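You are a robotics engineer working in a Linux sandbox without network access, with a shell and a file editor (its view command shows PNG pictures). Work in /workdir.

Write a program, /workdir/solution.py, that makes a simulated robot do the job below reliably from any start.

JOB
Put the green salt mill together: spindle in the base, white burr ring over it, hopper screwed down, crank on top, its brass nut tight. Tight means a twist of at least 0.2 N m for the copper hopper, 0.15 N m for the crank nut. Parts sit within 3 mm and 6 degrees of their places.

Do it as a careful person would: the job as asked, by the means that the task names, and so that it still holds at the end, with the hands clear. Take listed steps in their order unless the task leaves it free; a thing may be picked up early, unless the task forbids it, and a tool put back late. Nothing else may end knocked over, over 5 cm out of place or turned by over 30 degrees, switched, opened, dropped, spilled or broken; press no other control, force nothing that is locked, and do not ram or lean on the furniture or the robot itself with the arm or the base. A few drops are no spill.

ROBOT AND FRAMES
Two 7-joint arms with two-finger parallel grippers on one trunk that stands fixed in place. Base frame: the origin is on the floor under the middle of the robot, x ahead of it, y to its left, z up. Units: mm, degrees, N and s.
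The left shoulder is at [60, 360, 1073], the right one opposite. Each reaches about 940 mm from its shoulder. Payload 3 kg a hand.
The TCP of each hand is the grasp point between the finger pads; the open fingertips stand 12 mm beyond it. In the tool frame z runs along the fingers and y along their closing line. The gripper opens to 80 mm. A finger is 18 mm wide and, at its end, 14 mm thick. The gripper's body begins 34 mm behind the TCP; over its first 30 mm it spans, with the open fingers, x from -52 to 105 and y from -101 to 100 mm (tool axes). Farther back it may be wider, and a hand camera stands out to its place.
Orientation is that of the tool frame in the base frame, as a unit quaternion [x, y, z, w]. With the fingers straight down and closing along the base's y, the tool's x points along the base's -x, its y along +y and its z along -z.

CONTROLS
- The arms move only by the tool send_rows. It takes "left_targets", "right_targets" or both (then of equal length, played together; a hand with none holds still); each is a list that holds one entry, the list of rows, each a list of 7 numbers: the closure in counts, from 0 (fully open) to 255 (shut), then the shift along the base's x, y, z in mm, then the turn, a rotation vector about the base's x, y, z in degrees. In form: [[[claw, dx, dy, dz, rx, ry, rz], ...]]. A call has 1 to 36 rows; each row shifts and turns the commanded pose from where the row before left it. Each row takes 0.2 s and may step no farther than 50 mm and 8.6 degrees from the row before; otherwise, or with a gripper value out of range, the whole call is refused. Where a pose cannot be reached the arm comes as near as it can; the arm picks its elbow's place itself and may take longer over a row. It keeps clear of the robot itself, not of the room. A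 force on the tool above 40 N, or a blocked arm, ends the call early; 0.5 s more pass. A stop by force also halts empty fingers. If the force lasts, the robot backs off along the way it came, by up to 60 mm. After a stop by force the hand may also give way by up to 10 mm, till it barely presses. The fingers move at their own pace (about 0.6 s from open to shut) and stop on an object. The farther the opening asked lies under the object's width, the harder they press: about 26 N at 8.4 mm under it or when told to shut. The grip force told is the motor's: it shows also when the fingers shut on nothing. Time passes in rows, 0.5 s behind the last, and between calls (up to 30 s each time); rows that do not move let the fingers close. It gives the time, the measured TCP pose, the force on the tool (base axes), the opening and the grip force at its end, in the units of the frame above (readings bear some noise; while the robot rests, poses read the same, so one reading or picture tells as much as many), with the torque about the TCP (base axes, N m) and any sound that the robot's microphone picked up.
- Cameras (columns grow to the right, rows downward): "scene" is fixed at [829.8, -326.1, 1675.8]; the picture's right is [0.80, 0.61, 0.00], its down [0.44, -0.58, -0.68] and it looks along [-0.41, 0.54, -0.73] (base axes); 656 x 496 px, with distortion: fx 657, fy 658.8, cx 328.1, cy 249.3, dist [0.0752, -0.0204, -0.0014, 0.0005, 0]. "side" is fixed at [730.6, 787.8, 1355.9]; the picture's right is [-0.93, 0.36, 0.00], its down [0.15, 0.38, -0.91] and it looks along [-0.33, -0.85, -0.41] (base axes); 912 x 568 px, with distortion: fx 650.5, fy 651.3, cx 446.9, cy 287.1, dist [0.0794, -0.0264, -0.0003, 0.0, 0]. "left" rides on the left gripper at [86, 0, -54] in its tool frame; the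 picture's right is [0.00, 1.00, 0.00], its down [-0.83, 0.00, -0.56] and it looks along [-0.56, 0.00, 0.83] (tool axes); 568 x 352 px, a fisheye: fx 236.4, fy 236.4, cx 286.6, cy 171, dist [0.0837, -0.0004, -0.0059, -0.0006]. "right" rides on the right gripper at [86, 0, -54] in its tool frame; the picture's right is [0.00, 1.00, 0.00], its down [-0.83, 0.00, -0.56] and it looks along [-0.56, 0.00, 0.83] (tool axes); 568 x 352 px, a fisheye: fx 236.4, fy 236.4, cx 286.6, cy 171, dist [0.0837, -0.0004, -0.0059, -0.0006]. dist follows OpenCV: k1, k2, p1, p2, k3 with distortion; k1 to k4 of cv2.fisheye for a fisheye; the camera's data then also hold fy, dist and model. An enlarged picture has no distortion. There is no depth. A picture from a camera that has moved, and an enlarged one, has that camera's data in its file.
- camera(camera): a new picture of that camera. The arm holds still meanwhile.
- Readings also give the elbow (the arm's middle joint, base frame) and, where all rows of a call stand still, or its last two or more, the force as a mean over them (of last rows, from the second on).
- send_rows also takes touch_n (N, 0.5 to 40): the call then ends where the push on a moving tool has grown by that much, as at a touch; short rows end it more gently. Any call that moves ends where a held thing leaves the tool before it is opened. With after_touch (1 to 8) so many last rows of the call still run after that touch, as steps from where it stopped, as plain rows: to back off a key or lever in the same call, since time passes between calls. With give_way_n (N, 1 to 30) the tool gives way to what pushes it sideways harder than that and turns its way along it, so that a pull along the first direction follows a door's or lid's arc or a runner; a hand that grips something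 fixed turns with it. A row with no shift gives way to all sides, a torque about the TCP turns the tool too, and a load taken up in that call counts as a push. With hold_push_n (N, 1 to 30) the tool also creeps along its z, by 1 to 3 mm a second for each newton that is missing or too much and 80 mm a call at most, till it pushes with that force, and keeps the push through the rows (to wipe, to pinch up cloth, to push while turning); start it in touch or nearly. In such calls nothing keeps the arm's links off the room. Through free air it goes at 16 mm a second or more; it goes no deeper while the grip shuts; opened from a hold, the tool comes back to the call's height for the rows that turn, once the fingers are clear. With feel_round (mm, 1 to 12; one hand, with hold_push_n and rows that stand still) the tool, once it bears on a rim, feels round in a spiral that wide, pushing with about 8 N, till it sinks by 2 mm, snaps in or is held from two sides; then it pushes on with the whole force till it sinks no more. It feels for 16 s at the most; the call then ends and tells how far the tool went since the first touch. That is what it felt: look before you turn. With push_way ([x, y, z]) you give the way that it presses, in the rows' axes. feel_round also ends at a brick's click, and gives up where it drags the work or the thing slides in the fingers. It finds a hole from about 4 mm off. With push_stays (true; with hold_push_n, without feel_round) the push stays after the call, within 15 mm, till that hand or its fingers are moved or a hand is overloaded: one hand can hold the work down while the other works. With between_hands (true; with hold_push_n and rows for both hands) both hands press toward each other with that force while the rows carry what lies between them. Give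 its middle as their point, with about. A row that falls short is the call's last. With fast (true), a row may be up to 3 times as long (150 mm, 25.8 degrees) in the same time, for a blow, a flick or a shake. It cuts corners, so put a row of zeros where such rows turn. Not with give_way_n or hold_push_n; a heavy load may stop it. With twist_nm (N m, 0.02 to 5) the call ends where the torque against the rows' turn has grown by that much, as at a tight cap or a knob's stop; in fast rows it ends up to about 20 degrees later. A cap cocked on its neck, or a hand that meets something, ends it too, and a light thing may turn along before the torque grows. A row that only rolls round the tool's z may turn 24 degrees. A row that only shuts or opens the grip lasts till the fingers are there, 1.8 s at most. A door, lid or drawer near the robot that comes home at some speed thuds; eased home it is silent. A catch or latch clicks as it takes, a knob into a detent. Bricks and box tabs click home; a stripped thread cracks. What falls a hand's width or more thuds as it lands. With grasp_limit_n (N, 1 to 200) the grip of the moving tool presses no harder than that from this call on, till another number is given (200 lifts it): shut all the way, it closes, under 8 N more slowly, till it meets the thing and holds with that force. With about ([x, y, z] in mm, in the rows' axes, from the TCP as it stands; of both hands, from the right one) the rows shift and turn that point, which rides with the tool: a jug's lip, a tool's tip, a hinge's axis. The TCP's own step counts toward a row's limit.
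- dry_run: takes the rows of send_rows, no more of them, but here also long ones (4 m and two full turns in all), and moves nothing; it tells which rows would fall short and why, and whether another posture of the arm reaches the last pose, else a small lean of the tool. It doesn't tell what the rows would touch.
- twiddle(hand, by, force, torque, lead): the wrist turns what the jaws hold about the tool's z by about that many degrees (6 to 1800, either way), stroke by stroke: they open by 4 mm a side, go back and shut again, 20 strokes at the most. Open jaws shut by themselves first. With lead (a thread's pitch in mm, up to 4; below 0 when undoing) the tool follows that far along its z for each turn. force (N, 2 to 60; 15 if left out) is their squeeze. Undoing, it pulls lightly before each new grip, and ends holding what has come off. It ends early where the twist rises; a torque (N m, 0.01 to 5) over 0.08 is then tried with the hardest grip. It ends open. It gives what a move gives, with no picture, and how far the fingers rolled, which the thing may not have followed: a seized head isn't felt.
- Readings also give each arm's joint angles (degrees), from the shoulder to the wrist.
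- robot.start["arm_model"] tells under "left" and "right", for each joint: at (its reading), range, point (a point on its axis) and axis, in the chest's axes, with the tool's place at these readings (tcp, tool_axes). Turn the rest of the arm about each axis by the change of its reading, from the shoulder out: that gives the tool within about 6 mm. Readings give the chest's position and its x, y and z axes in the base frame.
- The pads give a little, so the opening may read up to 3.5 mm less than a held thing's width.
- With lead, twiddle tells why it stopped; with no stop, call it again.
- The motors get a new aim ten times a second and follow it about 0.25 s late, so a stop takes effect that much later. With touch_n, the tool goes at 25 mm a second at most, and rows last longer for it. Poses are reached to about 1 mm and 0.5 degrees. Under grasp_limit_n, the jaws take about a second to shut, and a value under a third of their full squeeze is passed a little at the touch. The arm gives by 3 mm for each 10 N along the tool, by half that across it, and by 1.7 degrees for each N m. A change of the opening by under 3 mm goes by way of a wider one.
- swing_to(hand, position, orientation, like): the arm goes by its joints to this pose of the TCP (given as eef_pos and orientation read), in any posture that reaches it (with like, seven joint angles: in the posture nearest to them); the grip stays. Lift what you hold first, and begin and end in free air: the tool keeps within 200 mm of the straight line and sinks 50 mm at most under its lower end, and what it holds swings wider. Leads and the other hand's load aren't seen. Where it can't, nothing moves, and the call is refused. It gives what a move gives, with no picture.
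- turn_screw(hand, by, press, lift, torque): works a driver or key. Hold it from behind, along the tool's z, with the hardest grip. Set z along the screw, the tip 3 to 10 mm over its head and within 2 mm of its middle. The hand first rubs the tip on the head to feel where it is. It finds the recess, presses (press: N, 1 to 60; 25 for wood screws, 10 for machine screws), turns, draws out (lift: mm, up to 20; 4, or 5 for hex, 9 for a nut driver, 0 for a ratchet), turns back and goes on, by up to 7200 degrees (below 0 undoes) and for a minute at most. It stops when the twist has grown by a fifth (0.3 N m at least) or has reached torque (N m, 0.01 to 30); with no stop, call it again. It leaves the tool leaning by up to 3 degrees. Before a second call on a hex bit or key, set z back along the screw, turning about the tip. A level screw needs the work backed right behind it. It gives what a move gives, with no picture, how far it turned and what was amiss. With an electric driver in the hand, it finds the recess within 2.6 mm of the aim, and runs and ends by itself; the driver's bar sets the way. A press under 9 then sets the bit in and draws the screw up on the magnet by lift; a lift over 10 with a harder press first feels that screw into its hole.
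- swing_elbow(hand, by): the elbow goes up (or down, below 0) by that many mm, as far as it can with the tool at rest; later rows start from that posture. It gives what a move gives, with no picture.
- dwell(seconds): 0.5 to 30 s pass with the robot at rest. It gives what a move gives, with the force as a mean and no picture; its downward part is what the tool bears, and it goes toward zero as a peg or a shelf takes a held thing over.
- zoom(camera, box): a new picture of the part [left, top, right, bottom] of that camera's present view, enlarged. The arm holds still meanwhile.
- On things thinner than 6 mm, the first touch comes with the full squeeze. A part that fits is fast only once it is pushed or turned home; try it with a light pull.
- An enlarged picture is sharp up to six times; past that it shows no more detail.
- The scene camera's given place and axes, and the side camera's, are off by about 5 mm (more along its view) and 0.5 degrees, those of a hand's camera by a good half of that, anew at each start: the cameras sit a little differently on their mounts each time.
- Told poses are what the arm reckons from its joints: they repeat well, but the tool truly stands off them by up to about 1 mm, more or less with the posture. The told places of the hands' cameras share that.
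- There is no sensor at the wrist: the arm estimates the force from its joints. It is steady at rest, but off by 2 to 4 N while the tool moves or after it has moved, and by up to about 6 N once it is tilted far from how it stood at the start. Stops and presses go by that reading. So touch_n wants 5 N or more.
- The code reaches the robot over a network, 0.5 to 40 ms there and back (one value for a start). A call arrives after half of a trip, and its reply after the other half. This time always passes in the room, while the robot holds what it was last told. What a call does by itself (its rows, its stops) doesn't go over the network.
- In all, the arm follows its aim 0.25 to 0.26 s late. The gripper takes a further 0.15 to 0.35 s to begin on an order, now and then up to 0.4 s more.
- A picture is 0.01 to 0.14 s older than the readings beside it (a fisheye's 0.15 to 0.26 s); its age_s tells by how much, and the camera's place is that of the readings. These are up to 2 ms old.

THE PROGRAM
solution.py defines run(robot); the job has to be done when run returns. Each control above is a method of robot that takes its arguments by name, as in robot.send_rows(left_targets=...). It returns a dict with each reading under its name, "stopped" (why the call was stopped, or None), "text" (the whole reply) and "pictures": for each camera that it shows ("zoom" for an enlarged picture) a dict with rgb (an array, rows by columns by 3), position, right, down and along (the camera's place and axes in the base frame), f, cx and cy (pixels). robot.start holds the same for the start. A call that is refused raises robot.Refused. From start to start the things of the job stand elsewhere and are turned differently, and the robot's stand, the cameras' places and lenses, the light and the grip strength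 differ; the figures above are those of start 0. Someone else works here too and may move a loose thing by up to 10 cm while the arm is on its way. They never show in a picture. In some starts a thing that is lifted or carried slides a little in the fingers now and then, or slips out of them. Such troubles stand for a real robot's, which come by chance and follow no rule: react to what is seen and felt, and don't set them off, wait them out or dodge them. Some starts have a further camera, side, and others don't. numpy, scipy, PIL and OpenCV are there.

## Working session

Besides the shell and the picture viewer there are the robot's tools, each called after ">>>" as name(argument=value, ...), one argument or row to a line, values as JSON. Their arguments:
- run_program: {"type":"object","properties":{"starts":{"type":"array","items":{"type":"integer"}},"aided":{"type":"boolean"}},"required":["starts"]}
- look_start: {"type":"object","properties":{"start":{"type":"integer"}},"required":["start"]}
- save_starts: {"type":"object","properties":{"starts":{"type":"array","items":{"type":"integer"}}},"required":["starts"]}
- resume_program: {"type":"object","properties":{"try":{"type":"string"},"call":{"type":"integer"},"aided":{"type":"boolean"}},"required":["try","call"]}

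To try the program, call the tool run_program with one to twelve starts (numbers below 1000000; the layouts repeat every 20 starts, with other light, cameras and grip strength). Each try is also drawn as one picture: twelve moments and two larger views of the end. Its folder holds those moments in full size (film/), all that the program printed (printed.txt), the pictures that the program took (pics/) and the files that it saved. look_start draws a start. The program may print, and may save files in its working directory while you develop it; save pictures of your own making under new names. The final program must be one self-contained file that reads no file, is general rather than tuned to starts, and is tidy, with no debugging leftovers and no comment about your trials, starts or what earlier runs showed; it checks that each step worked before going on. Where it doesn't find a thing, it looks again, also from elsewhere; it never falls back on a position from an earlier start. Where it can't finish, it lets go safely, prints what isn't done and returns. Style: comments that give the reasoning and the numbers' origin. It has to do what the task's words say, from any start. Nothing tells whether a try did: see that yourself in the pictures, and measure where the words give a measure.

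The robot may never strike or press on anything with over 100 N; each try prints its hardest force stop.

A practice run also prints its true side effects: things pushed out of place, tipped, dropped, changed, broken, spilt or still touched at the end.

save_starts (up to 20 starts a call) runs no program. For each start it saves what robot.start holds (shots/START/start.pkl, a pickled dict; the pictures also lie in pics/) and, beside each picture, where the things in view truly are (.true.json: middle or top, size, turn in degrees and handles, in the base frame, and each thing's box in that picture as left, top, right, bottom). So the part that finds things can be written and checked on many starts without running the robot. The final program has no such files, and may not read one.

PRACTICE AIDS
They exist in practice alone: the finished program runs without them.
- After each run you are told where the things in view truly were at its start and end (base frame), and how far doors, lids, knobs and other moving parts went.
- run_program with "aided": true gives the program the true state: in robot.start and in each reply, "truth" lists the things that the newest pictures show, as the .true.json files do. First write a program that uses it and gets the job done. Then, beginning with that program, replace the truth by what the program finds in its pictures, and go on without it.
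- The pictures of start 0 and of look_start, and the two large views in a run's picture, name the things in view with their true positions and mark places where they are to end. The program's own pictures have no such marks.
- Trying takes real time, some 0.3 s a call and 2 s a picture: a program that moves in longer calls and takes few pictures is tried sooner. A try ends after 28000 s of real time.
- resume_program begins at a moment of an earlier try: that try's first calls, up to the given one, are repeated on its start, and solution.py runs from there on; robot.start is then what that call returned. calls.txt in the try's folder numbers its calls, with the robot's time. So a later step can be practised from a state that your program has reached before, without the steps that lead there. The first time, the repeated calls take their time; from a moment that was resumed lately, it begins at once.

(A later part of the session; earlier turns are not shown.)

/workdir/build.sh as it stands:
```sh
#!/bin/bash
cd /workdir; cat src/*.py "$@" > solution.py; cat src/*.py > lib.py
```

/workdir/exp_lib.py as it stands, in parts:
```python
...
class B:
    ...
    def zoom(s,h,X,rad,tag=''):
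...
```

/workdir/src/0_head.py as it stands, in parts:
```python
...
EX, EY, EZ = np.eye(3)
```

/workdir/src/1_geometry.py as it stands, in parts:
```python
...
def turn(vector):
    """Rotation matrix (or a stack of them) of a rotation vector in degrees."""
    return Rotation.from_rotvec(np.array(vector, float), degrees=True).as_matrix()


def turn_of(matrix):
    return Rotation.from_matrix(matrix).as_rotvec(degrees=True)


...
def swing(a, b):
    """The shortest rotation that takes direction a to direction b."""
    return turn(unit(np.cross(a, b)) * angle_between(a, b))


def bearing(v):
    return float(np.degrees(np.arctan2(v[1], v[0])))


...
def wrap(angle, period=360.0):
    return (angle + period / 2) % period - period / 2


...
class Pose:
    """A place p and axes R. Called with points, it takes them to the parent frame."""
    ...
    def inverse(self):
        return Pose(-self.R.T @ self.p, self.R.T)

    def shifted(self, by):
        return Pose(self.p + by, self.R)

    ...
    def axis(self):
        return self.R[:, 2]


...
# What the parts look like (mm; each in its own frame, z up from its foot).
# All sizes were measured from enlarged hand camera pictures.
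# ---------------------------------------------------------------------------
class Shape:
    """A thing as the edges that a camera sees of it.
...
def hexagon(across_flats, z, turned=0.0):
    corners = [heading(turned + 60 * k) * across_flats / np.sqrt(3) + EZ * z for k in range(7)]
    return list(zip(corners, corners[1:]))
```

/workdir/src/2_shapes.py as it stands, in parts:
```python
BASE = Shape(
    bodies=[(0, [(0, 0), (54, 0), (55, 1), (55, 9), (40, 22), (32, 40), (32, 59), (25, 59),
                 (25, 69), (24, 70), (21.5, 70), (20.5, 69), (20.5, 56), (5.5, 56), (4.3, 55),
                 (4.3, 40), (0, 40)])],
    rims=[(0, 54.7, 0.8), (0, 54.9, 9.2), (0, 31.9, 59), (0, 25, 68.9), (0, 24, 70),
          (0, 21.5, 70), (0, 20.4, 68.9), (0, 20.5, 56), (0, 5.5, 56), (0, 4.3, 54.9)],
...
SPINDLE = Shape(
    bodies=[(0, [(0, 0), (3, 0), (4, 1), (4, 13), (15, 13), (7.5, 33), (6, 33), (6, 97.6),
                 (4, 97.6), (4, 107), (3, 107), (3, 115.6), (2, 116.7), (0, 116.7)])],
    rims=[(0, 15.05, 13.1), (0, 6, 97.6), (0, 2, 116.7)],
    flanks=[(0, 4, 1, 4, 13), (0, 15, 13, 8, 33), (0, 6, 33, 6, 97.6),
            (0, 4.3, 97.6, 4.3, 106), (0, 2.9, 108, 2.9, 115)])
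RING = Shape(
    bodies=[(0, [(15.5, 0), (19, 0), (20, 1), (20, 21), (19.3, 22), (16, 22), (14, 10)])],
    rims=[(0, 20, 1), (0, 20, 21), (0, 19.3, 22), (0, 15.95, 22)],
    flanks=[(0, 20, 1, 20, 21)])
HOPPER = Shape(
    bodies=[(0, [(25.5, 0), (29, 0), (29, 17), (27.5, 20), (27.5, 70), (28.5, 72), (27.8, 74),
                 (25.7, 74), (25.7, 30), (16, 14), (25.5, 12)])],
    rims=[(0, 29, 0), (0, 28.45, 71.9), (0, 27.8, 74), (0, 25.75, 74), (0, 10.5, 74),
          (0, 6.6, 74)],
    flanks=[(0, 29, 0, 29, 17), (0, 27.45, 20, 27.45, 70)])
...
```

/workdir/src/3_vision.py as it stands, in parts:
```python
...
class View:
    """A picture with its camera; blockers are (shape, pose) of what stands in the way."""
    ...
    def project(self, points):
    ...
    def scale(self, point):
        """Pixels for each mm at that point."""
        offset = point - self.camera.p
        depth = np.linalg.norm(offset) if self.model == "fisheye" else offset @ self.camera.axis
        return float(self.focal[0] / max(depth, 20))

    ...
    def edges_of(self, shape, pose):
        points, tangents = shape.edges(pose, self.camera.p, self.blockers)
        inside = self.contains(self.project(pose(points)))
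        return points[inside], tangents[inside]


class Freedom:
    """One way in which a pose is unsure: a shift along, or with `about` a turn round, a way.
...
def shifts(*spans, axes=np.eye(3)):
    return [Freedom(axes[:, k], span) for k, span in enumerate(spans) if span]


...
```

View /workdir/v/a.png

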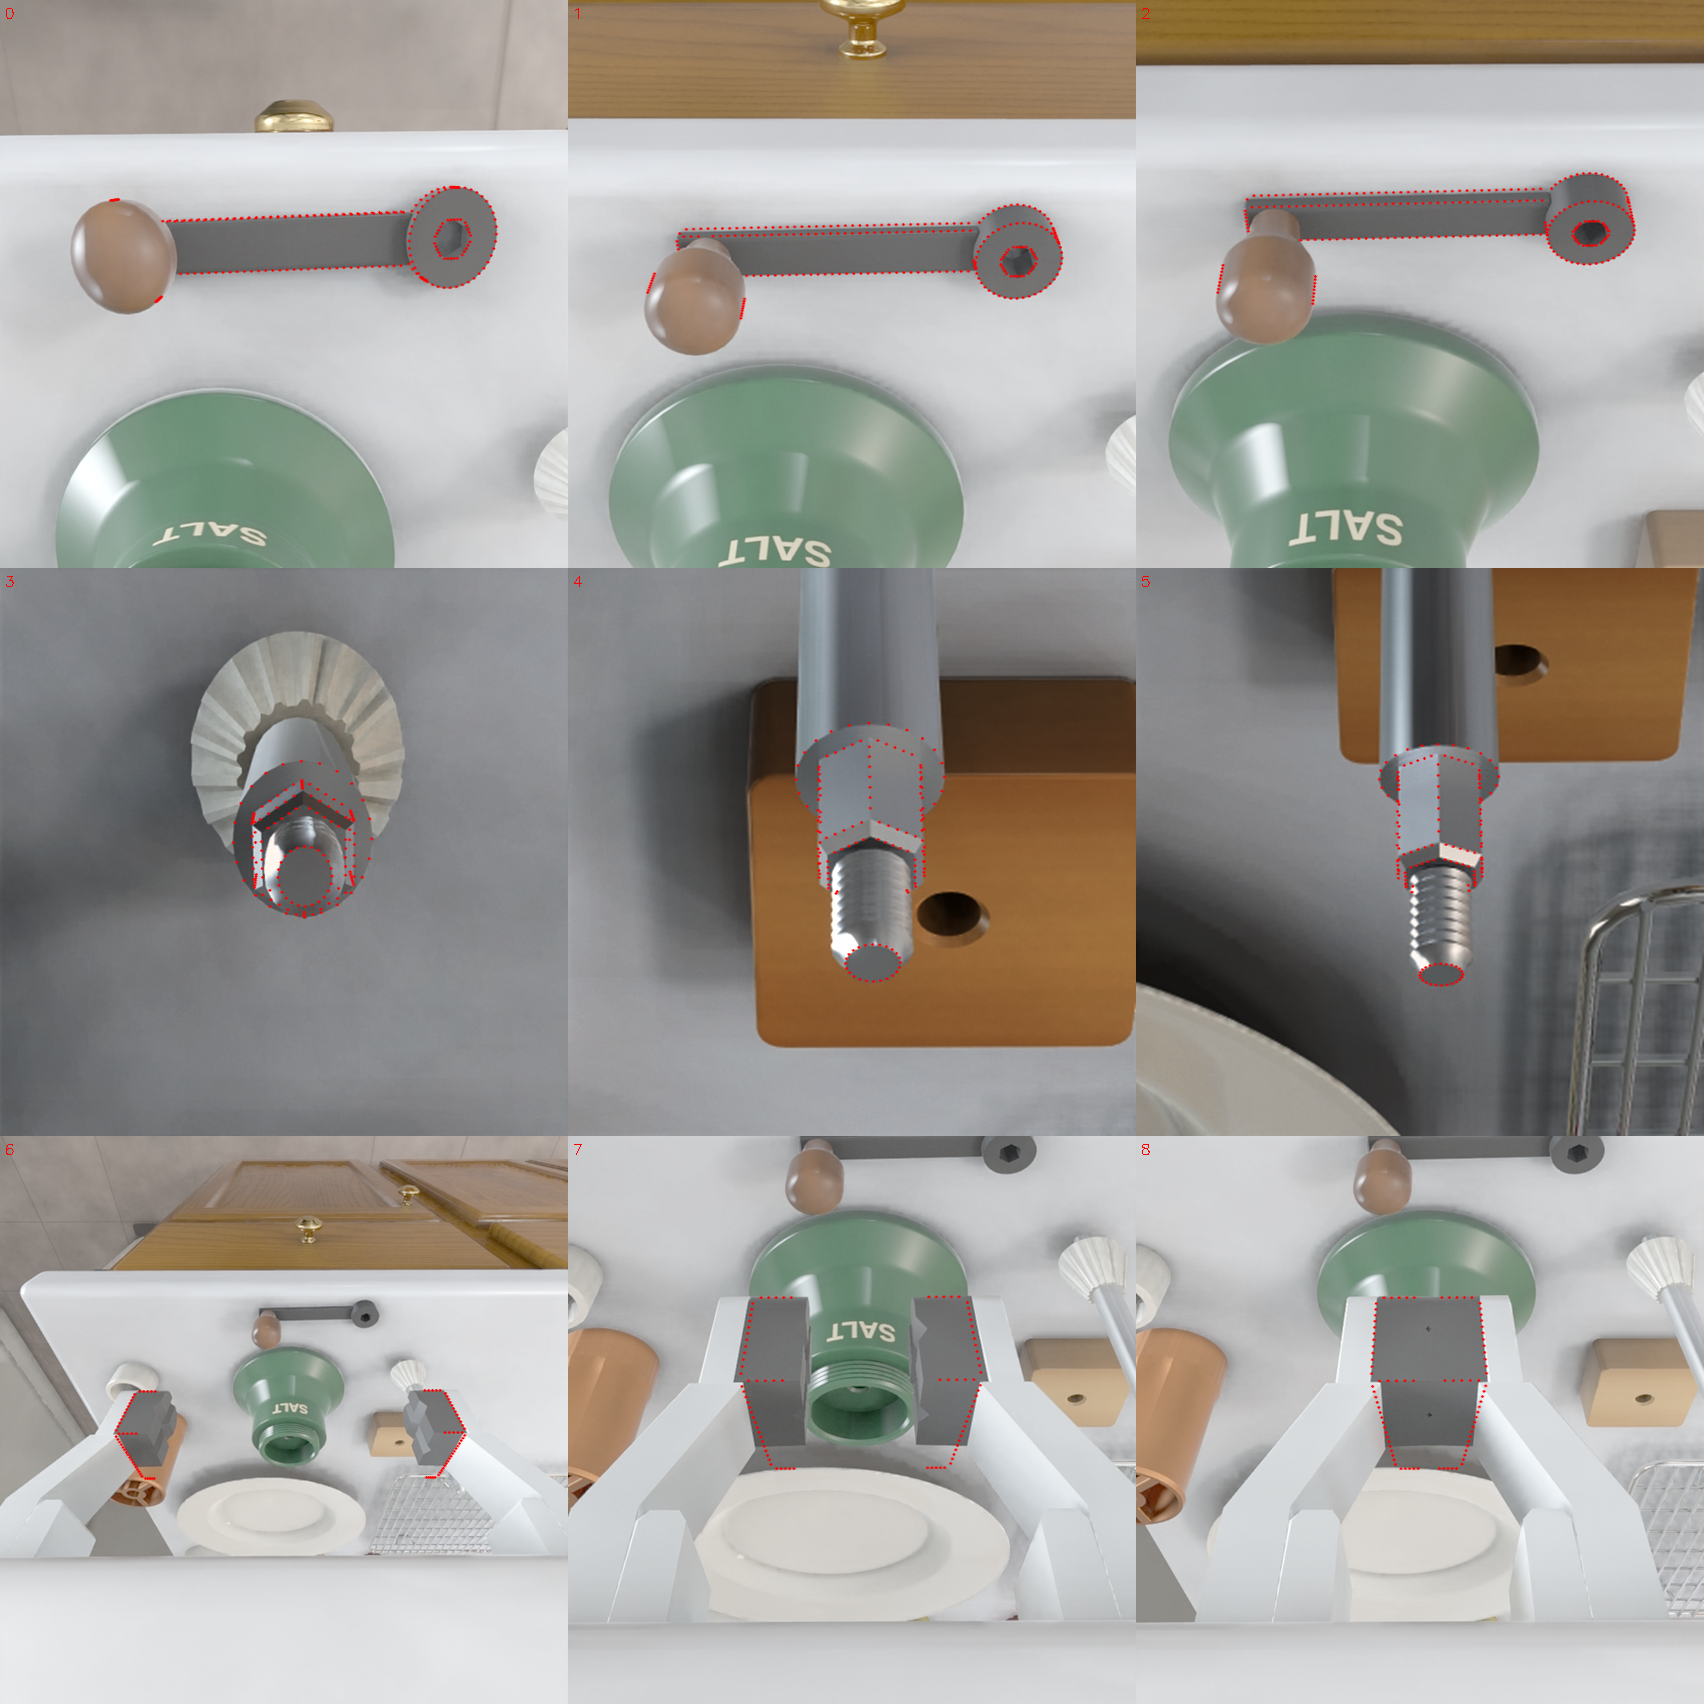

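```bash
cd /workdir; cat >> src/2_shapes.py <<'E'
# The spindle's upper end alone: shaft, hexagon and threaded tip.
SPINDLE_END = Shape(
    bodies=[(0, [(0, 60), (6, 60), (6, 97.6), (4.1, 97.6), (4.1, 106.5), (2.9, 107.6),
                 (2.9, 115.6), (2, 116.7), (0, 116.7)])],
    rims=[(0, 6, 97.6), (0, 2, 116.7)],
    flanks=[(0, 6, 90, 6, 97.6), (0, 2.9, 108, 2.9, 115)],
    lines=hexagon(8.1, 97.7) + hexagon(8.1, 106.7) + hexagon(6.7, 107.7)
    + [(corner, corner + 9 * EZ) for corner, _ in hexagon(8.1, 97.7)])
# The crank's frame is at its hub, x along its arm; two corners of its hole lie on x.
KNOB_X = 80.0
CRANK = Shape(
    bodies=[(0, [(4.5, 0), (11, 0), (11, 10.2), (4.5, 10.2)]),
            (KNOB_X, [(0, 4), (6.5, 4), (7, 12), (11.3, 19), (11.3, 31), (6, 37), (0, 38)])],
    boxes=[((8, -5.7, 0.3), (86.7, 5.7, 3.9))],
    rims=[(0, 10.95, 0), (0, 10.95, 10.2), (KNOB_X, 11.3, 31)],
    flanks=[(0, 10.95, 0, 10.95, 10.2), (KNOB_X, 11.3, 20, 11.3, 31)],
    lines=hexagon(8.4, 10.2)
    + [((10, y, z), (87, y, z)) for y in (-6, 6) for z in (0, 4.2)]
    + [((87.1, -6, z), (87.1, 6, z)) for z in (0, 4.2)])


def hand_boxes(width):
    """The hand in the tool frame: fingertips, fingers, palm, the box on it, camera, wrist."""
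    boxes = [((-22, -102, -100), (22, 102, -35)), ((-32, -102, -100), (32, 102, -50)),
             ((-53, -22, -86), (-22, 22, -43)), ((68, -16, -78), (106, 16, -34)),
             ((30, -8, -105), (70, 8, -68)), ((-58, -90, -260), (58, 90, -100))]
    for side in (-1, 1):
        for x, y0, y1, z0, z1 in ((9, 0, 14, -7, 12), (11, 8, 27, -35, -7)):
            ys = sorted((side * (width / 2 + y0), side * (width / 2 + y1)))
            boxes.append(((-x, ys[0], z0), (x, ys[1], z1)))
    return boxes
E
cat > src/4_arm.py <<'E'
# ---------------------------------------------------------------------------
# Moving
# ---------------------------------------------------------------------------

DOWN = np.diag([-1.0, 1.0, -1.0])     # fingers down, closing along the base's y
SHUT = 255


class Trouble(Exception):
    """A step did not go as planned."""


def facing(yaw, tilt=0.0):
    """Fingers down, turned by yaw; with tilt they point ahead, the camera passing under."""
    return turn(EZ * yaw) @ DOWN @ turn(-EY * tilt)


class Arm:
    def __init__(self, robot, name, readings):
        self.robot, self.name, self.readings = robot, name, readings
        self.side = 1 if name == "left" else -1
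        self.shoulder = np.array(readings["chest position"]) + robot.start["arm_model"][name]["point"][0]
        self.fisheye = View(robot.start["pictures"][name])
        self.aim = self.pose          # the commanded pose, which rows start from
        self.closure = 0
        self.told_mount = self.mount = self.pose.inverse() @ self.fisheye.camera
        self.calibrated = self.at_rest = False

    @property
    def pose(self):
        return Pose(self.readings[self.name + "_eef_pos"],
                    Rotation.from_quat(self.readings[self.name + "_orientation"]).as_matrix())

    @property
    def width(self):
        return self.readings[self.name + "_width"]

    @property
    def force(self):
        return np.array(self.readings[self.name + "_wrist_force"])

    @property
    def torque(self):
        return np.array(self.readings[self.name + "_ft_torque"])

    def call(self, control, **arguments):
        reply = getattr(self.robot, control)(**arguments)
        self.readings.update(reply)
        self.at_rest = False
        return reply

    def rest(self, seconds=0.8):
        """A picture is up to 0.26 s older than its pose, so the arm must have settled."""
        if not self.at_rest:
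            self.call("dwell", seconds=seconds)
            self.at_rest = True

    def easy_yaw(self, point):
        """The yaw at which the last joint is in the middle of its range (+-164) there."""
        return bearing(np.asarray(point) - self.shoulder) - 45 * self.side

    def yaw_of(self, pose):
        """A pose's turn about its own axis, counted so as not to pass the joint's stop."""
        level = swing(pose.axis, -EZ) @ pose.R
        middle = self.easy_yaw(pose.p)
        return middle + wrap(bearing(-level[:, 0]) - middle)

    def rows_to(self, start, goal, step, turn_step=8.0):
        yaws = self.yaw_of(start), self.yaw_of(goal)
        leans = turn_of(swing(-EZ, start.axis)), turn_of(swing(-EZ, goal.axis))
        degrees = np.hypot(yaws[1] - yaws[0], np.linalg.norm(leans[1] - leans[0]))
        n = int(max(1, np.ceil(np.linalg.norm(goal.p - start.p) / step), np.ceil(degrees / turn_step)))
        # Half steps at both ends ease the hand in and out of the move.
        shares = np.r_[0, (np.arange(n) + 0.5) / n, 1] if step > 10 else np.linspace(0, 1, n + 1)
        axes = [turn(leans[0] + s * (leans[1] - leans[0])) @ facing(yaws[0] + s * (yaws[1] - yaws[0]))
                for s in shares]
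        return [[self.closure, *(goal.p - start.p) * (shares[k + 1] - shares[k]),
                 *turn_of(axes[k + 1] @ axes[k].T)] for k in range(len(shares) - 1)]

    def play(self, rows, **options):
        """Send rows; returns why they were stopped, or None."""
        for k in range(0, len(rows), 36):
            part = [[float(v) for v in row] for row in rows[k:k + 36]]
            stopped = self.call("send_rows", **{self.name + "_targets": [part]}, **options)["stopped"]
            for row in part:
                self.aim = Pose(self.aim.p + row[1:4], turn(row[4:]) @ self.aim.R)
            if stopped or "hold_push_n" in options or "give_way_n" in options:
                self.aim = self.pose
            if stopped:
                return stopped
        return None

    def still(self, n=1):
        return [[self.closure, 0, 0, 0, 0, 0, 0]] * n

    def move(self, goal, step=35.0, turn_step=8.0, **options):
        return self.play(self.rows_to(self.aim, goal, step, turn_step), **options)

    def go(self, *goals, step=35.0):
        """Move through free air; being stopped or falling short is trouble."""
        rows, start = [], self.aim
        for goal in goals:
            rows, start = rows + self.rows_to(start, goal, step), goal
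        stopped = self.play(rows + self.still())
        if stopped:
            raise Trouble(f"the {self.name} arm was stopped: {stopped}")
        if np.linalg.norm(self.pose.p - start.p) > 6 or np.linalg.norm(turn_of(self.pose.R @ start.R.T)) > 3:
            self.aim = self.pose
            raise Trouble(f"the {self.name} arm fell short of its goal")

    def settle_at(self, goal, tolerance=0.4):
        """The joints stick about 0.5 mm off their aim; come again until it is less."""
        for _ in range(4):
            self.rest()
            error = goal.p - self.pose.p
            if np.linalg.norm(error[:2]) < tolerance and abs(error[2]) < 1:
                return
            lean = turn_of(goal.R @ self.pose.R.T)
            if np.linalg.norm(error) > 0.9 or np.linalg.norm(lean) > 0.4:
                self.aim = self.pose
            self.play(self.rows_to(self.aim, goal.shifted(3 * EZ), 5)
                      + self.rows_to(goal.shifted(3 * EZ), goal, 1.5))
        self.rest()

    def open_to(self, width):
        self.closure = int(round(SHUT * (1 - min(width, 80) / 80)))
        self.play(self.still(2))

    def shut(self, force=200):
        self.closure = SHUT
        self.play(self.still(3), grasp_limit_n=force)

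    def look(self, point, radius):
        """An enlarged picture of the hand camera round a point."""
        self.rest()
        self.fisheye.camera = self.pose @ self.mount
        size = np.array(self.fisheye.rgb.shape[1::-1])
        half = float(np.clip(radius * self.fisheye.scale(point), 30, size.min() / 2 - 1))
        middle = np.clip(self.fisheye.project(point), half, size - half)
        box = [int(round(v)) for v in (*(middle - half), *(middle + half))]
        view = View(self.robot.zoom(camera=self.name, box=box)["pictures"]["zoom"])
        # The camera's axes are told with one more digit than the tool's.
        view.tool = Pose(self.pose.p, view.camera.R @ self.told_mount.R.T)
        view.camera = view.tool @ self.mount
        view.blockers = [(Shape(boxes=hand_boxes(self.width)[:2] + hand_boxes(self.width)[6:]), view.tool)]
        return view


E
cat > devtail.py <<'E'

# ======================= dev hooks =======================
import pickle, builtins
LOG=[]
def dev_draw(view,items,tag=''):
    im=(255*(view.rgb/255)**.7).astype(np.uint8)
    for (shape,pose),col in zip(items,[(255,0,0),(0,255,255),(255,0,255),(255,255,0)]*3):
        P,_=view.edges_of(shape,pose)
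        for u in view.project(pose(P)): cv2.circle(im,tuple(np.round(u*16).astype(int).tolist()),12,col,-1,cv2.LINE_AA,4)
    cv2.putText(im,tag,(4,im.shape[0]-8),0,.55,(255,0,0),1)
    LOG.append(tag); cv2.imwrite(f'fit_{len(LOG):03d}.jpg',im[...,::-1])
def nm(shape):
    return next((k for k,v in globals().items() if v is shape),'?')
def ps(p): return f"{np.round(p.p,2).tolist()} ax{np.round(np.degrees(np.arcsin(np.clip(p.axis[:2],-1,1))),1).tolist()} yaw{bearing(p.R[:,0]):.1f}"
_fit=fit
def fit(shape,guess,views,*a,**k):
    p,s=_fit(shape,guess,views,*a,**k)
    print(f'  fit#{len(LOG)+1} {nm(shape)} {ps(p)} s={s:.2f} moved {np.round(p.p-guess.p,1).tolist()}')
    dev_draw(views[-1],[(shape,p)],f'{len(LOG)+1} {nm(shape)} {s:.2f}'); return p,s
_call=Arm.call
def call(self,control,**a):
    r=_call(self,control,**a)
    o={k:v for k,v in a.items() if not k.endswith('targets')}
    extra=[l for l in r['text'].split('\n') if not l.startswith(('left','right','chest','time_s'))]
    if r.get('stopped') or extra or (o and control!='dwell'):
        print(f"  [{r.get('time_s')}] {self.name} {control} {o} -> {self.pose.p.tolist()} yaw {self.yaw_of(self.pose):.1f} w={self.width} gf={self.readings[self.name+'_grip_force']} F={self.force.tolist()} T={self.torque.tolist()} | {' / '.join(extra)[:420]}")
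    return r
Arm.call=call
def shot(robot,cam,X,half=60,tag=''):
    v=View(robot.start['pictures'][cam]); u=v.project(np.array(X,float)); H,W=v.rgb.shape[:2]
    r=robot.zoom(camera=cam,box=[int(max(0,u[0]-half)),int(max(0,u[1]-half)),int(min(W,u[0]+half)),int(min(H,u[1]+half))])
    im=r['pictures']['zoom']['rgb']; h,w=im.shape[:2]; z=View(r['pictures']['zoom']); z.rgb=im[:,max(0,(w-h)//2):(w+h)//2]
    dev_draw(z,[],f'{len(LOG)+1} {tag}')
    print('  truth',tag,[(t['name'].split()[-1],t['centre'],t['yaw'],t['tilt']) for t in r.get('truth',[]) if np.hypot(t['centre'][0]-X[0],t['centre'][1]-X[1])<60])
E
cat > fits.py <<'E'
import sys,glob,cv2,numpy as np
d=sys.argv[1] if not sys.argv[1].startswith('-') else sorted(glob.glob('runs/*'))[int(sys.argv[1])]
if d.isdigit(): d=glob.glob(f'runs/{int(d):03d}_*')[0]
fs=sorted(glob.glob(d+'/fit_*.jpg')); ids=eval(sys.argv[2]) if len(sys.argv)>2 else range(1,len(fs)+1)
n=int(sys.argv[3]) if len(sys.argv)>3 else 4; S=int(sys.argv[4]) if len(sys.argv)>4 else 400
ims=[]
for i in ids:
    im=cv2.imread(fs[i-1] if i>0 else fs[i]); k=S/max(im.shape[:2]); im=cv2.resize(im,None,fx=k,fy=k,interpolation=cv2.INTER_AREA)
    c=np.zeros((S,S,3),np.uint8); c[:im.shape[0],:im.shape[1]]=im[:S,:S]; ims.append(c)
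while len(ims)%n: ims.append(ims[0]*0)
cv2.imwrite('v/a.png',np.vstack([np.hstack(ims[k:k+n]) for k in range(0,len(ims),n)])); print(d,len(fs))
E
cat > e1.py <<'E'
K0=Pose([-.86,.94,.81],turn([.2,-.12,-.17]).T)
def run(robot):
    rd=dict(robot.start); L=Arm(robot,'left',rd); Rr=Arm(robot,'right',rd); L.mount=L.mount@K0
    T={t['name'].split()[-1]:np.array([*t['centre'][:2],918.]) for t in robot.start['truth']}
    Rr.go(Pose([450,-420,1200],DOWN))
    out=[]
    for w in (80,50,20,0):
        L.open_to(w); v=L.look(L.pose.p,w/2+22); out.append((v.rgb,v.focal,v.centre,(v.tool.inverse()@v.camera).p,(v.tool.inverse()@v.camera).R,L.width))
    pickle.dump(out,open('pads.pkl','wb'))
    L.open_to(80)
    def at(p,z,yaw=0): return Pose([p[0],p[1],918+z],facing(yaw))
    def see(shape,p,zc,r,z):
        L.go(at(L.aim.p,230),at(p,230),at(p,z)); v=L.look(p+EZ*zc,r); return fit(shape,Pose(p),[v],shifts(4,4,2))[0]
    base=see(BASE,T['base'],45,60,140)
    sp=see(SPINDLE,T['spindle'],60,50,150)
    L.open_to(36); L.settle_at(at(sp.p,135)); L.move(at(sp.p,90),5); L.shut()
    L.go(at(sp.p,180),step=20)
    def inhand(shape,z,zc,r,yaw=0):
        g=Pose(L.pose.p-EZ*z,turn(EZ*yaw)); v=L.look(g.p+EZ*zc,r); c=L.pose.p
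        p,s=fit(shape,g,[v],[Freedom(EX,1,c),Freedom(EY,3,c)]+shifts(2,.6,2)); h=v.tool.inverse()@p; print('in hand',ps(h)); return h
    h=inhand(SPINDLE,90,45,45)
    goal=Pose(base.p+EZ*43)@Pose(R=np.eye(3))@h.inverse()
    L.go(at(base.p,180),goal.shifted(EZ*17)); L.settle_at(goal.shifted(EZ*17))
    shot(robot,'side',base.p+EZ*90,70,'spindle over')
    print(L.move(goal.shifted(-EZ*4),1,touch_n=6)); L.rest(); print('goal',goal.p,L.pose.p,L.force)
    L.open_to(40); L.go(at(base.p,230),step=15)
    shot(robot,'side',base.p+EZ*90,70,'spindle in')
    L.go(at(base.p,200)); v=L.look(base.p+EZ*105,55); v.blockers.append((BASE,base)); c=base.p+EZ*50
    fit(SPINDLE,Pose(base.p+EZ*43),[v],[Freedom(EX,4,c),Freedom(EY,4,c)]+shifts(0,0,3))
    ring=see(RING,T['ring'],11,32,110)
    L.open_to(60); L.settle_at(at(ring.p,45)); L.move(at(ring.p,24),5); L.shut(); L.go(at(ring.p,200),step=20)
    h=inhand(RING,24,11,32)
    goal=Pose(base.p+EZ*56)@h.inverse()
    L.go(at(base.p,200)); L.settle_at(goal.shifted(EZ*112))
    print(L.move(goal.shifted(EZ*47),4,touch_n=6)); L.rest()
    shot(robot,'side',base.p+EZ*90,70,'ring low')
    L.open_to(56); L.go(at(base.p,230),step=15)
    shot(robot,'side',base.p+EZ*90,70,'ring in')
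    L.go(at(base.p,200)); v=L.look(base.p+EZ*70,40); v.blockers+=[(BASE,base),(SPINDLE,Pose(base.p+EZ*43))]
    fit(RING,Pose(base.p+EZ*56),[v],shifts(1,1,8))
    hop=see(HOPPER,T['hopper'],45,48,150)
    L.open_to(80); L.settle_at(at(hop.p,95)); L.move(at(hop.p,64),5); L.shut(); L.go(at(hop.p,250),step=20)
    h=inhand(HOPPER,64,45,48)
    goal=Pose(base.p+EZ*59)@h.inverse()
    L.go(at(base.p,250),goal.shifted(EZ*45),step=15); L.settle_at(goal.shifted(EZ*45))
    shot(robot,'side',base.p+EZ*90,70,'hopper over')
    print(L.move(goal.shifted(EZ*0),1.5,touch_n=6)); L.rest(); print('goal',goal.p,L.pose.p,L.force)
    shot(robot,'side',base.p+EZ*90,70,'hopper on')
E
./build.sh devtail.py e1.py
```

```text
(no output)
```

>>> run_program(
  starts=[0],
  aided=true,
)

```text
start 0: the program ran to its end; ended at 147 s after 103 calls; force stops 0; side effects: sm hopper is still touched; picture: runs/010_start0/film.png
truly, at the start (base frame, mm): salt mill base middle [527.0, 154.0, 953.0], turned -92.0 degrees; burr spindle middle [494.0, 262.0, 976.0], turned -29.0 degrees; burr ring middle [514.0, 5.0, 929.0], turned 69.0 degrees; mill crank middle [436.0, 176.0, 937.0], turned -89.0 degrees; copper hopper middle [589.0, 11.0, 955.0], turned 10.0 degrees; crank nut middle [603.0, 340.0, 926.0], turned -10.0 degrees; spindle block middle [597.0, 275.0, 928.0], turned -90.0 degrees
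truly, at the end (base frame, mm): salt mill base middle [527.0, 154.0, 953.0], turned -92.0 degrees; burr spindle middle [527.0, 154.0, 1018.0], turned -29.0 degrees; burr ring middle [527.0, 154.0, 985.0], turned 72.0 degrees; mill crank middle [436.0, 176.0, 937.0], turned -89.0 degrees; copper hopper middle [527.0, 154.0, 1021.0], turned 11.0 degrees; crank nut middle [603.0, 340.0, 926.0], turned -10.0 degrees; spindle block middle [597.0, 275.0, 928.0], turned -90.0 degrees; dinner plate middle [795.0, 130.0, 930.0], turned -90.0 degrees; end drawer middle [625.0, 178.0, 770.0], slid to 0.0 (shut 0.0, open 400.0)
truly, parts that move: end drawer slides from 0 (shut) to 400 (open) mm: 0 at the start, 0 to 0 on the way, 0 at the end
t
goal [ 528.42939189  154.28901    1049.81955319] [ 528.7  154.1 1050.6] [-0.1 -1.6  1.7]
  truth spindle in [('base', [527.0, 154.0, 953.0], -92.0, 0), ('spindle', [527.0, 154.0, 1018.0], -29.0, 0)]
  fit#6 SPINDLE [526.48, 154.53, 961.43] ax[-0.5, -0.0] yaw0.0 s=0.71 moved [0.1, 0.0, 0.7]
  fit#7 RING [513.56, 5.37, 918.09] ax[0.0, 0.0] yaw0.0 s=0.91 moved [-0.4, 0.4, 0.1]
  [80.6] left send_rows {'grasp_limit_n': 200} -> [514.3, 4.9, 945.8] yaw 0.1 w=38.8 gf=25.8 F=[-2.8, 0.5, 9.2] T=[0.04, -0.46, 0.11] | 
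  fit#8 RING [512.01, 6.31, 1089.85] ax[1.3, -0.1] yaw0.0 s=0.83 moved [-1.1, 0.3, -4.0]
in hand [1.22, 0.21, 27.85] ax[-1.6, 0.1] yaw179.9
  [101.6] left send_rows {'touch_n': 6} -> [526.6, 154.1, 1048.8] yaw -0.1 w=38.5 gf=24.6 F=[-1.5, -0.9, 0.7] T=[0.1, -0.05, 0.11] | 
None
  truth ring low [('base', [527.0, 154.0, 953.0], -92.0, 0), ('spindle', [527.0, 154.0, 1018.0], -29.0, 0), ('ring', [527.0, 154.0, 1032.0], 72.0, 0)]
  truth ring in [('base', [527.0, 154.0, 953.0], -92.0, 0), ('spindle', [527.0, 154.0, 1018.0], -29.0, 0), ('ring', [527.0, 154.0, 985.0], 72.0, 0)]
  fit#11 RING [526.16, 154.59, 974.2] ax[0.0, 0.0] yaw0.0 s=0.94 moved [-0.3, 0.1, 0.5]
  fit#12 HOPPER [588.74, 10.65, 917.94] ax[0.0, 0.0] yaw0.0 s=0.87 moved [-0.3, -0.3, -0.1]
  [127.1] left send_rows {'grasp_limit_n': 200} -> [588.9, 10.6, 983.0] yaw 0.1 w=55.0 gf=26.1 F=[-0.6, -0.8, 1.2] T=[-0.14, -0.04, 0.22] | 
  fit#13 HOPPER [588.92, 10.47, 1103.26] ax[0.0, 0.1] yaw0.0 s=0.90 moved [-0.2, 0.3, -0.9]
in hand [0.31, 0.09, 65.04] ax[-0.2, 0.1] yaw-179.9
  truth hopper over [('base', [527.0, 154.0, 953.0], -92.0, 0), ('spindle', [527.0, 154.0, 1018.0], -29.0, 0), ('ring', [527.0, 154.0, 985.0], 72.0, 0), ('hopper', [527.0, 154.0, 1059.0], 10.0, 0)]
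  [145.7] left send_rows {'touch_n': 6} -> [526.4, 154.3, 1049.1] yaw 0.1 w=55.0 gf=25.1 F=[-1.1, -0.4, -1.8] T=[0.12, 0.12, 0.14] | stopped in row 26 (left hand): the force on the tool changed by as much as was asked; the commanded pose now lies on the row's line, as far along as the tool got
stopped in row 26 (left hand): the force on the tool changed by as much as was asked; the commanded pose now lies on the row's line, as far along as the tool got
goal [ 526.53443354  154.2771339  1041.77329203] [ 526.4  154.3 1049.1] [-1.5 -0.4 -1.8]
  truth hopper on [('base', [527.0, 154.0, 953.0], -92.0, 0), ('spindle', [527.0, 154.0, 1018.0], -29.0, 0), ('ring', [527.0, 154.0, 985.0], 72.0, 0), ('hopper', [527.0, 154.0, 1021.0], 11.0, 0)]
```

```bash
cd /workdir; cat $(ls -d runs/*|tail -1)/printed.txt; python3 fits.py -1; tail -3 $(ls -d runs/*|tail -1)/calls.txt
```

```text
  fit#1 BASE [526.41, 154.52, 917.73] ax[0.0, 0.0] yaw0.0 s=0.85 moved [-0.6, 0.5, -0.3]
  fit#2 SPINDLE [493.6, 262.78, 917.96] ax[0.0, 0.0] yaw0.0 s=0.69 moved [-0.4, 0.8, -0.0]
  [33.8] left send_rows {'grasp_limit_n': 200} -> [494.1, 262.5, 1008.4] yaw -0.0 w=11.8 gf=25.4 F=[-1.0, 0.1, 1.3] T=[0.04, 0.12, 0.28] | 
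  fit#3 SPINDLE [492.68, 263.05, 1008.79] ax[-0.9, 0.1] yaw0.0 s=0.73 moved [-0.6, 0.1, 0.8]
in hand [0.59, 0.16, 89.11] ax[0.9, 0.0] yaw180.0
  truth spindle over [('base', [527.0, 154.0, 953.0], -92.0, 0), ('spindle', [528.0, 154.0, 1035.0], -29.0, 1)]
  [55.0] left send_rows {'touch_n': 6} -> [528.7, 154.1, 1050.6] yaw 0.0 w=11.5 gf=26.0 F=[0.0, -1.9, 1.5] T=[0.29, 0.29, 0.16] | stopped in row 20 (left hand): the force on the tool changed by as much as was asked; the commanded pose now lies on the row's line, as far along as the tool got
stopped in row 20 (left hand): the force on the tool changed by as much as was asked; the commanded pose now lies on the row's line, as far along as the tool got
goal [ 528.42939189  154.28901    1049.81955319] [ 528.7  154.1 1050.6] [-0.1 -1.6  1.7]
  truth spindle in [('base', [527.0, 154.0, 953.0], -92.0, 0), ('spindle', [527.0, 154.0, 1018.0], -29.0, 0)]
  fit#6 SPINDLE [526.48, 154.53, 961.43] ax[-0.5, -0.0] yaw0.0 s=0.71 moved [0.1, 0.0, 0.7]
  fit#7 RING [513.56, 5.37, 918.09] ax[0.0, 0.0] yaw0.0 s=0.91 moved [-0.4, 0.4, 0.1]
  [80.6] left send_rows {'grasp_limit_n': 200} -> [514.3, 4.9, 945.8] yaw 0.1 w=38.8 gf=25.8 F=[-2.8, 0.5, 9.2] T=[0.04, -0.46, 0.11] | 
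  fit#8 RING [512.01, 6.31, 1089.85] ax[1.3, -0.1] yaw0.0 s=0.83 moved [-1.1, 0.3, -4.0]
in hand [1.22, 0.21, 27.85] ax[-1.6, 0.1] yaw179.9
  [101.6] left send_rows {'touch_n': 6} -> [526.6, 154.1, 1048.8] yaw -0.1 w=38.5 gf=24.6 F=[-1.5, -0.9, 0.7] T=[0.1, -0.05, 0.11] | 
None
  truth ring low [('base', [527.0, 154.0, 953.0], -92.0, 0), ('spindle', [527.0, 154.0, 1018.0], -29.0, 0), ('ring', [527.0, 154.0, 1032.0], 72.0, 0)]
  truth ring in [('base', [527.0, 154.0, 953.0], -92.0, 0), ('spindle', [527.0, 154.0, 1018.0], -29.0, 0), ('ring', [527.0, 154.0, 985.0], 72.0, 0)]
  fit#11 RING [526.16, 154.59, 974.2] ax[0.0, 0.0] yaw0.0 s=0.94 moved [-0.3, 0.1, 0.5]
  fit#12 HOPPER [588.74, 10.65, 917.94] ax[0.0, 0.0] yaw0.0 s=0.87 moved [-0.3, -0.3, -0.1]
  [127.1] left send_rows {'grasp_limit_n': 200} -> [588.9, 10.6, 983.0] yaw 0.1 w=55.0 gf=26.1 F=[-0.6, -0.8, 1.2] T=[-0.14, -0.04, 0.22] | 
  fit#13 HOPPER [588.92, 10.47, 1103.26] ax[0.0, 0.1] yaw0.0 s=0.90 moved [-0.2, 0.3, -0.9]
in hand [0.31, 0.09, 65.04] ax[-0.2, 0.1] yaw-179.9
  truth hopper over [('base', [527.0, 154.0, 953.0], -92.0, 0), ('spindle', [527.0, 154.0, 1018.0], -29.0, 0), ('ring', [527.0, 154.0, 985.0], 72.0, 0), ('hopper', [527.0, 154.0, 1059.0], 10.0, 0)]
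  [145.7] left send_rows {'touch_n': 6} -> [526.4, 154.3, 1049.1] yaw 0.1 w=55.0 gf=25.1 F=[-1.1, -0.4, -1.8] T=[0.12, 0.12, 0.14] | stopped in row 26 (left hand): the force on the tool changed by as much as was asked; the commanded pose now lies on the row's line, as far along as the tool got
stopped in row 26 (left hand): the force on the tool changed by as much as was asked; the commanded pose now lies on the row's line, as far along as the tool got
goal [ 526.53443354  154.2771339  1041.77329203] [ 526.4  154.3 1049.1] [-1.5 -0.4 -1.8]
  truth hopper on [('base', [527.0, 154.0, 953.0], -92.0, 0), ('spindle', [527.0, 154.0, 1018.0], -29.0, 0), ('ring', [527.0, 154.0, 985.0], 72.0, 0), ('hopper', [527.0, 154.0, 1021.0], 11.0, 0)]
runs/010_start0 15
101 145.7 s send_rows
102 147.0 s dwell
103 147.0 s zoom
```

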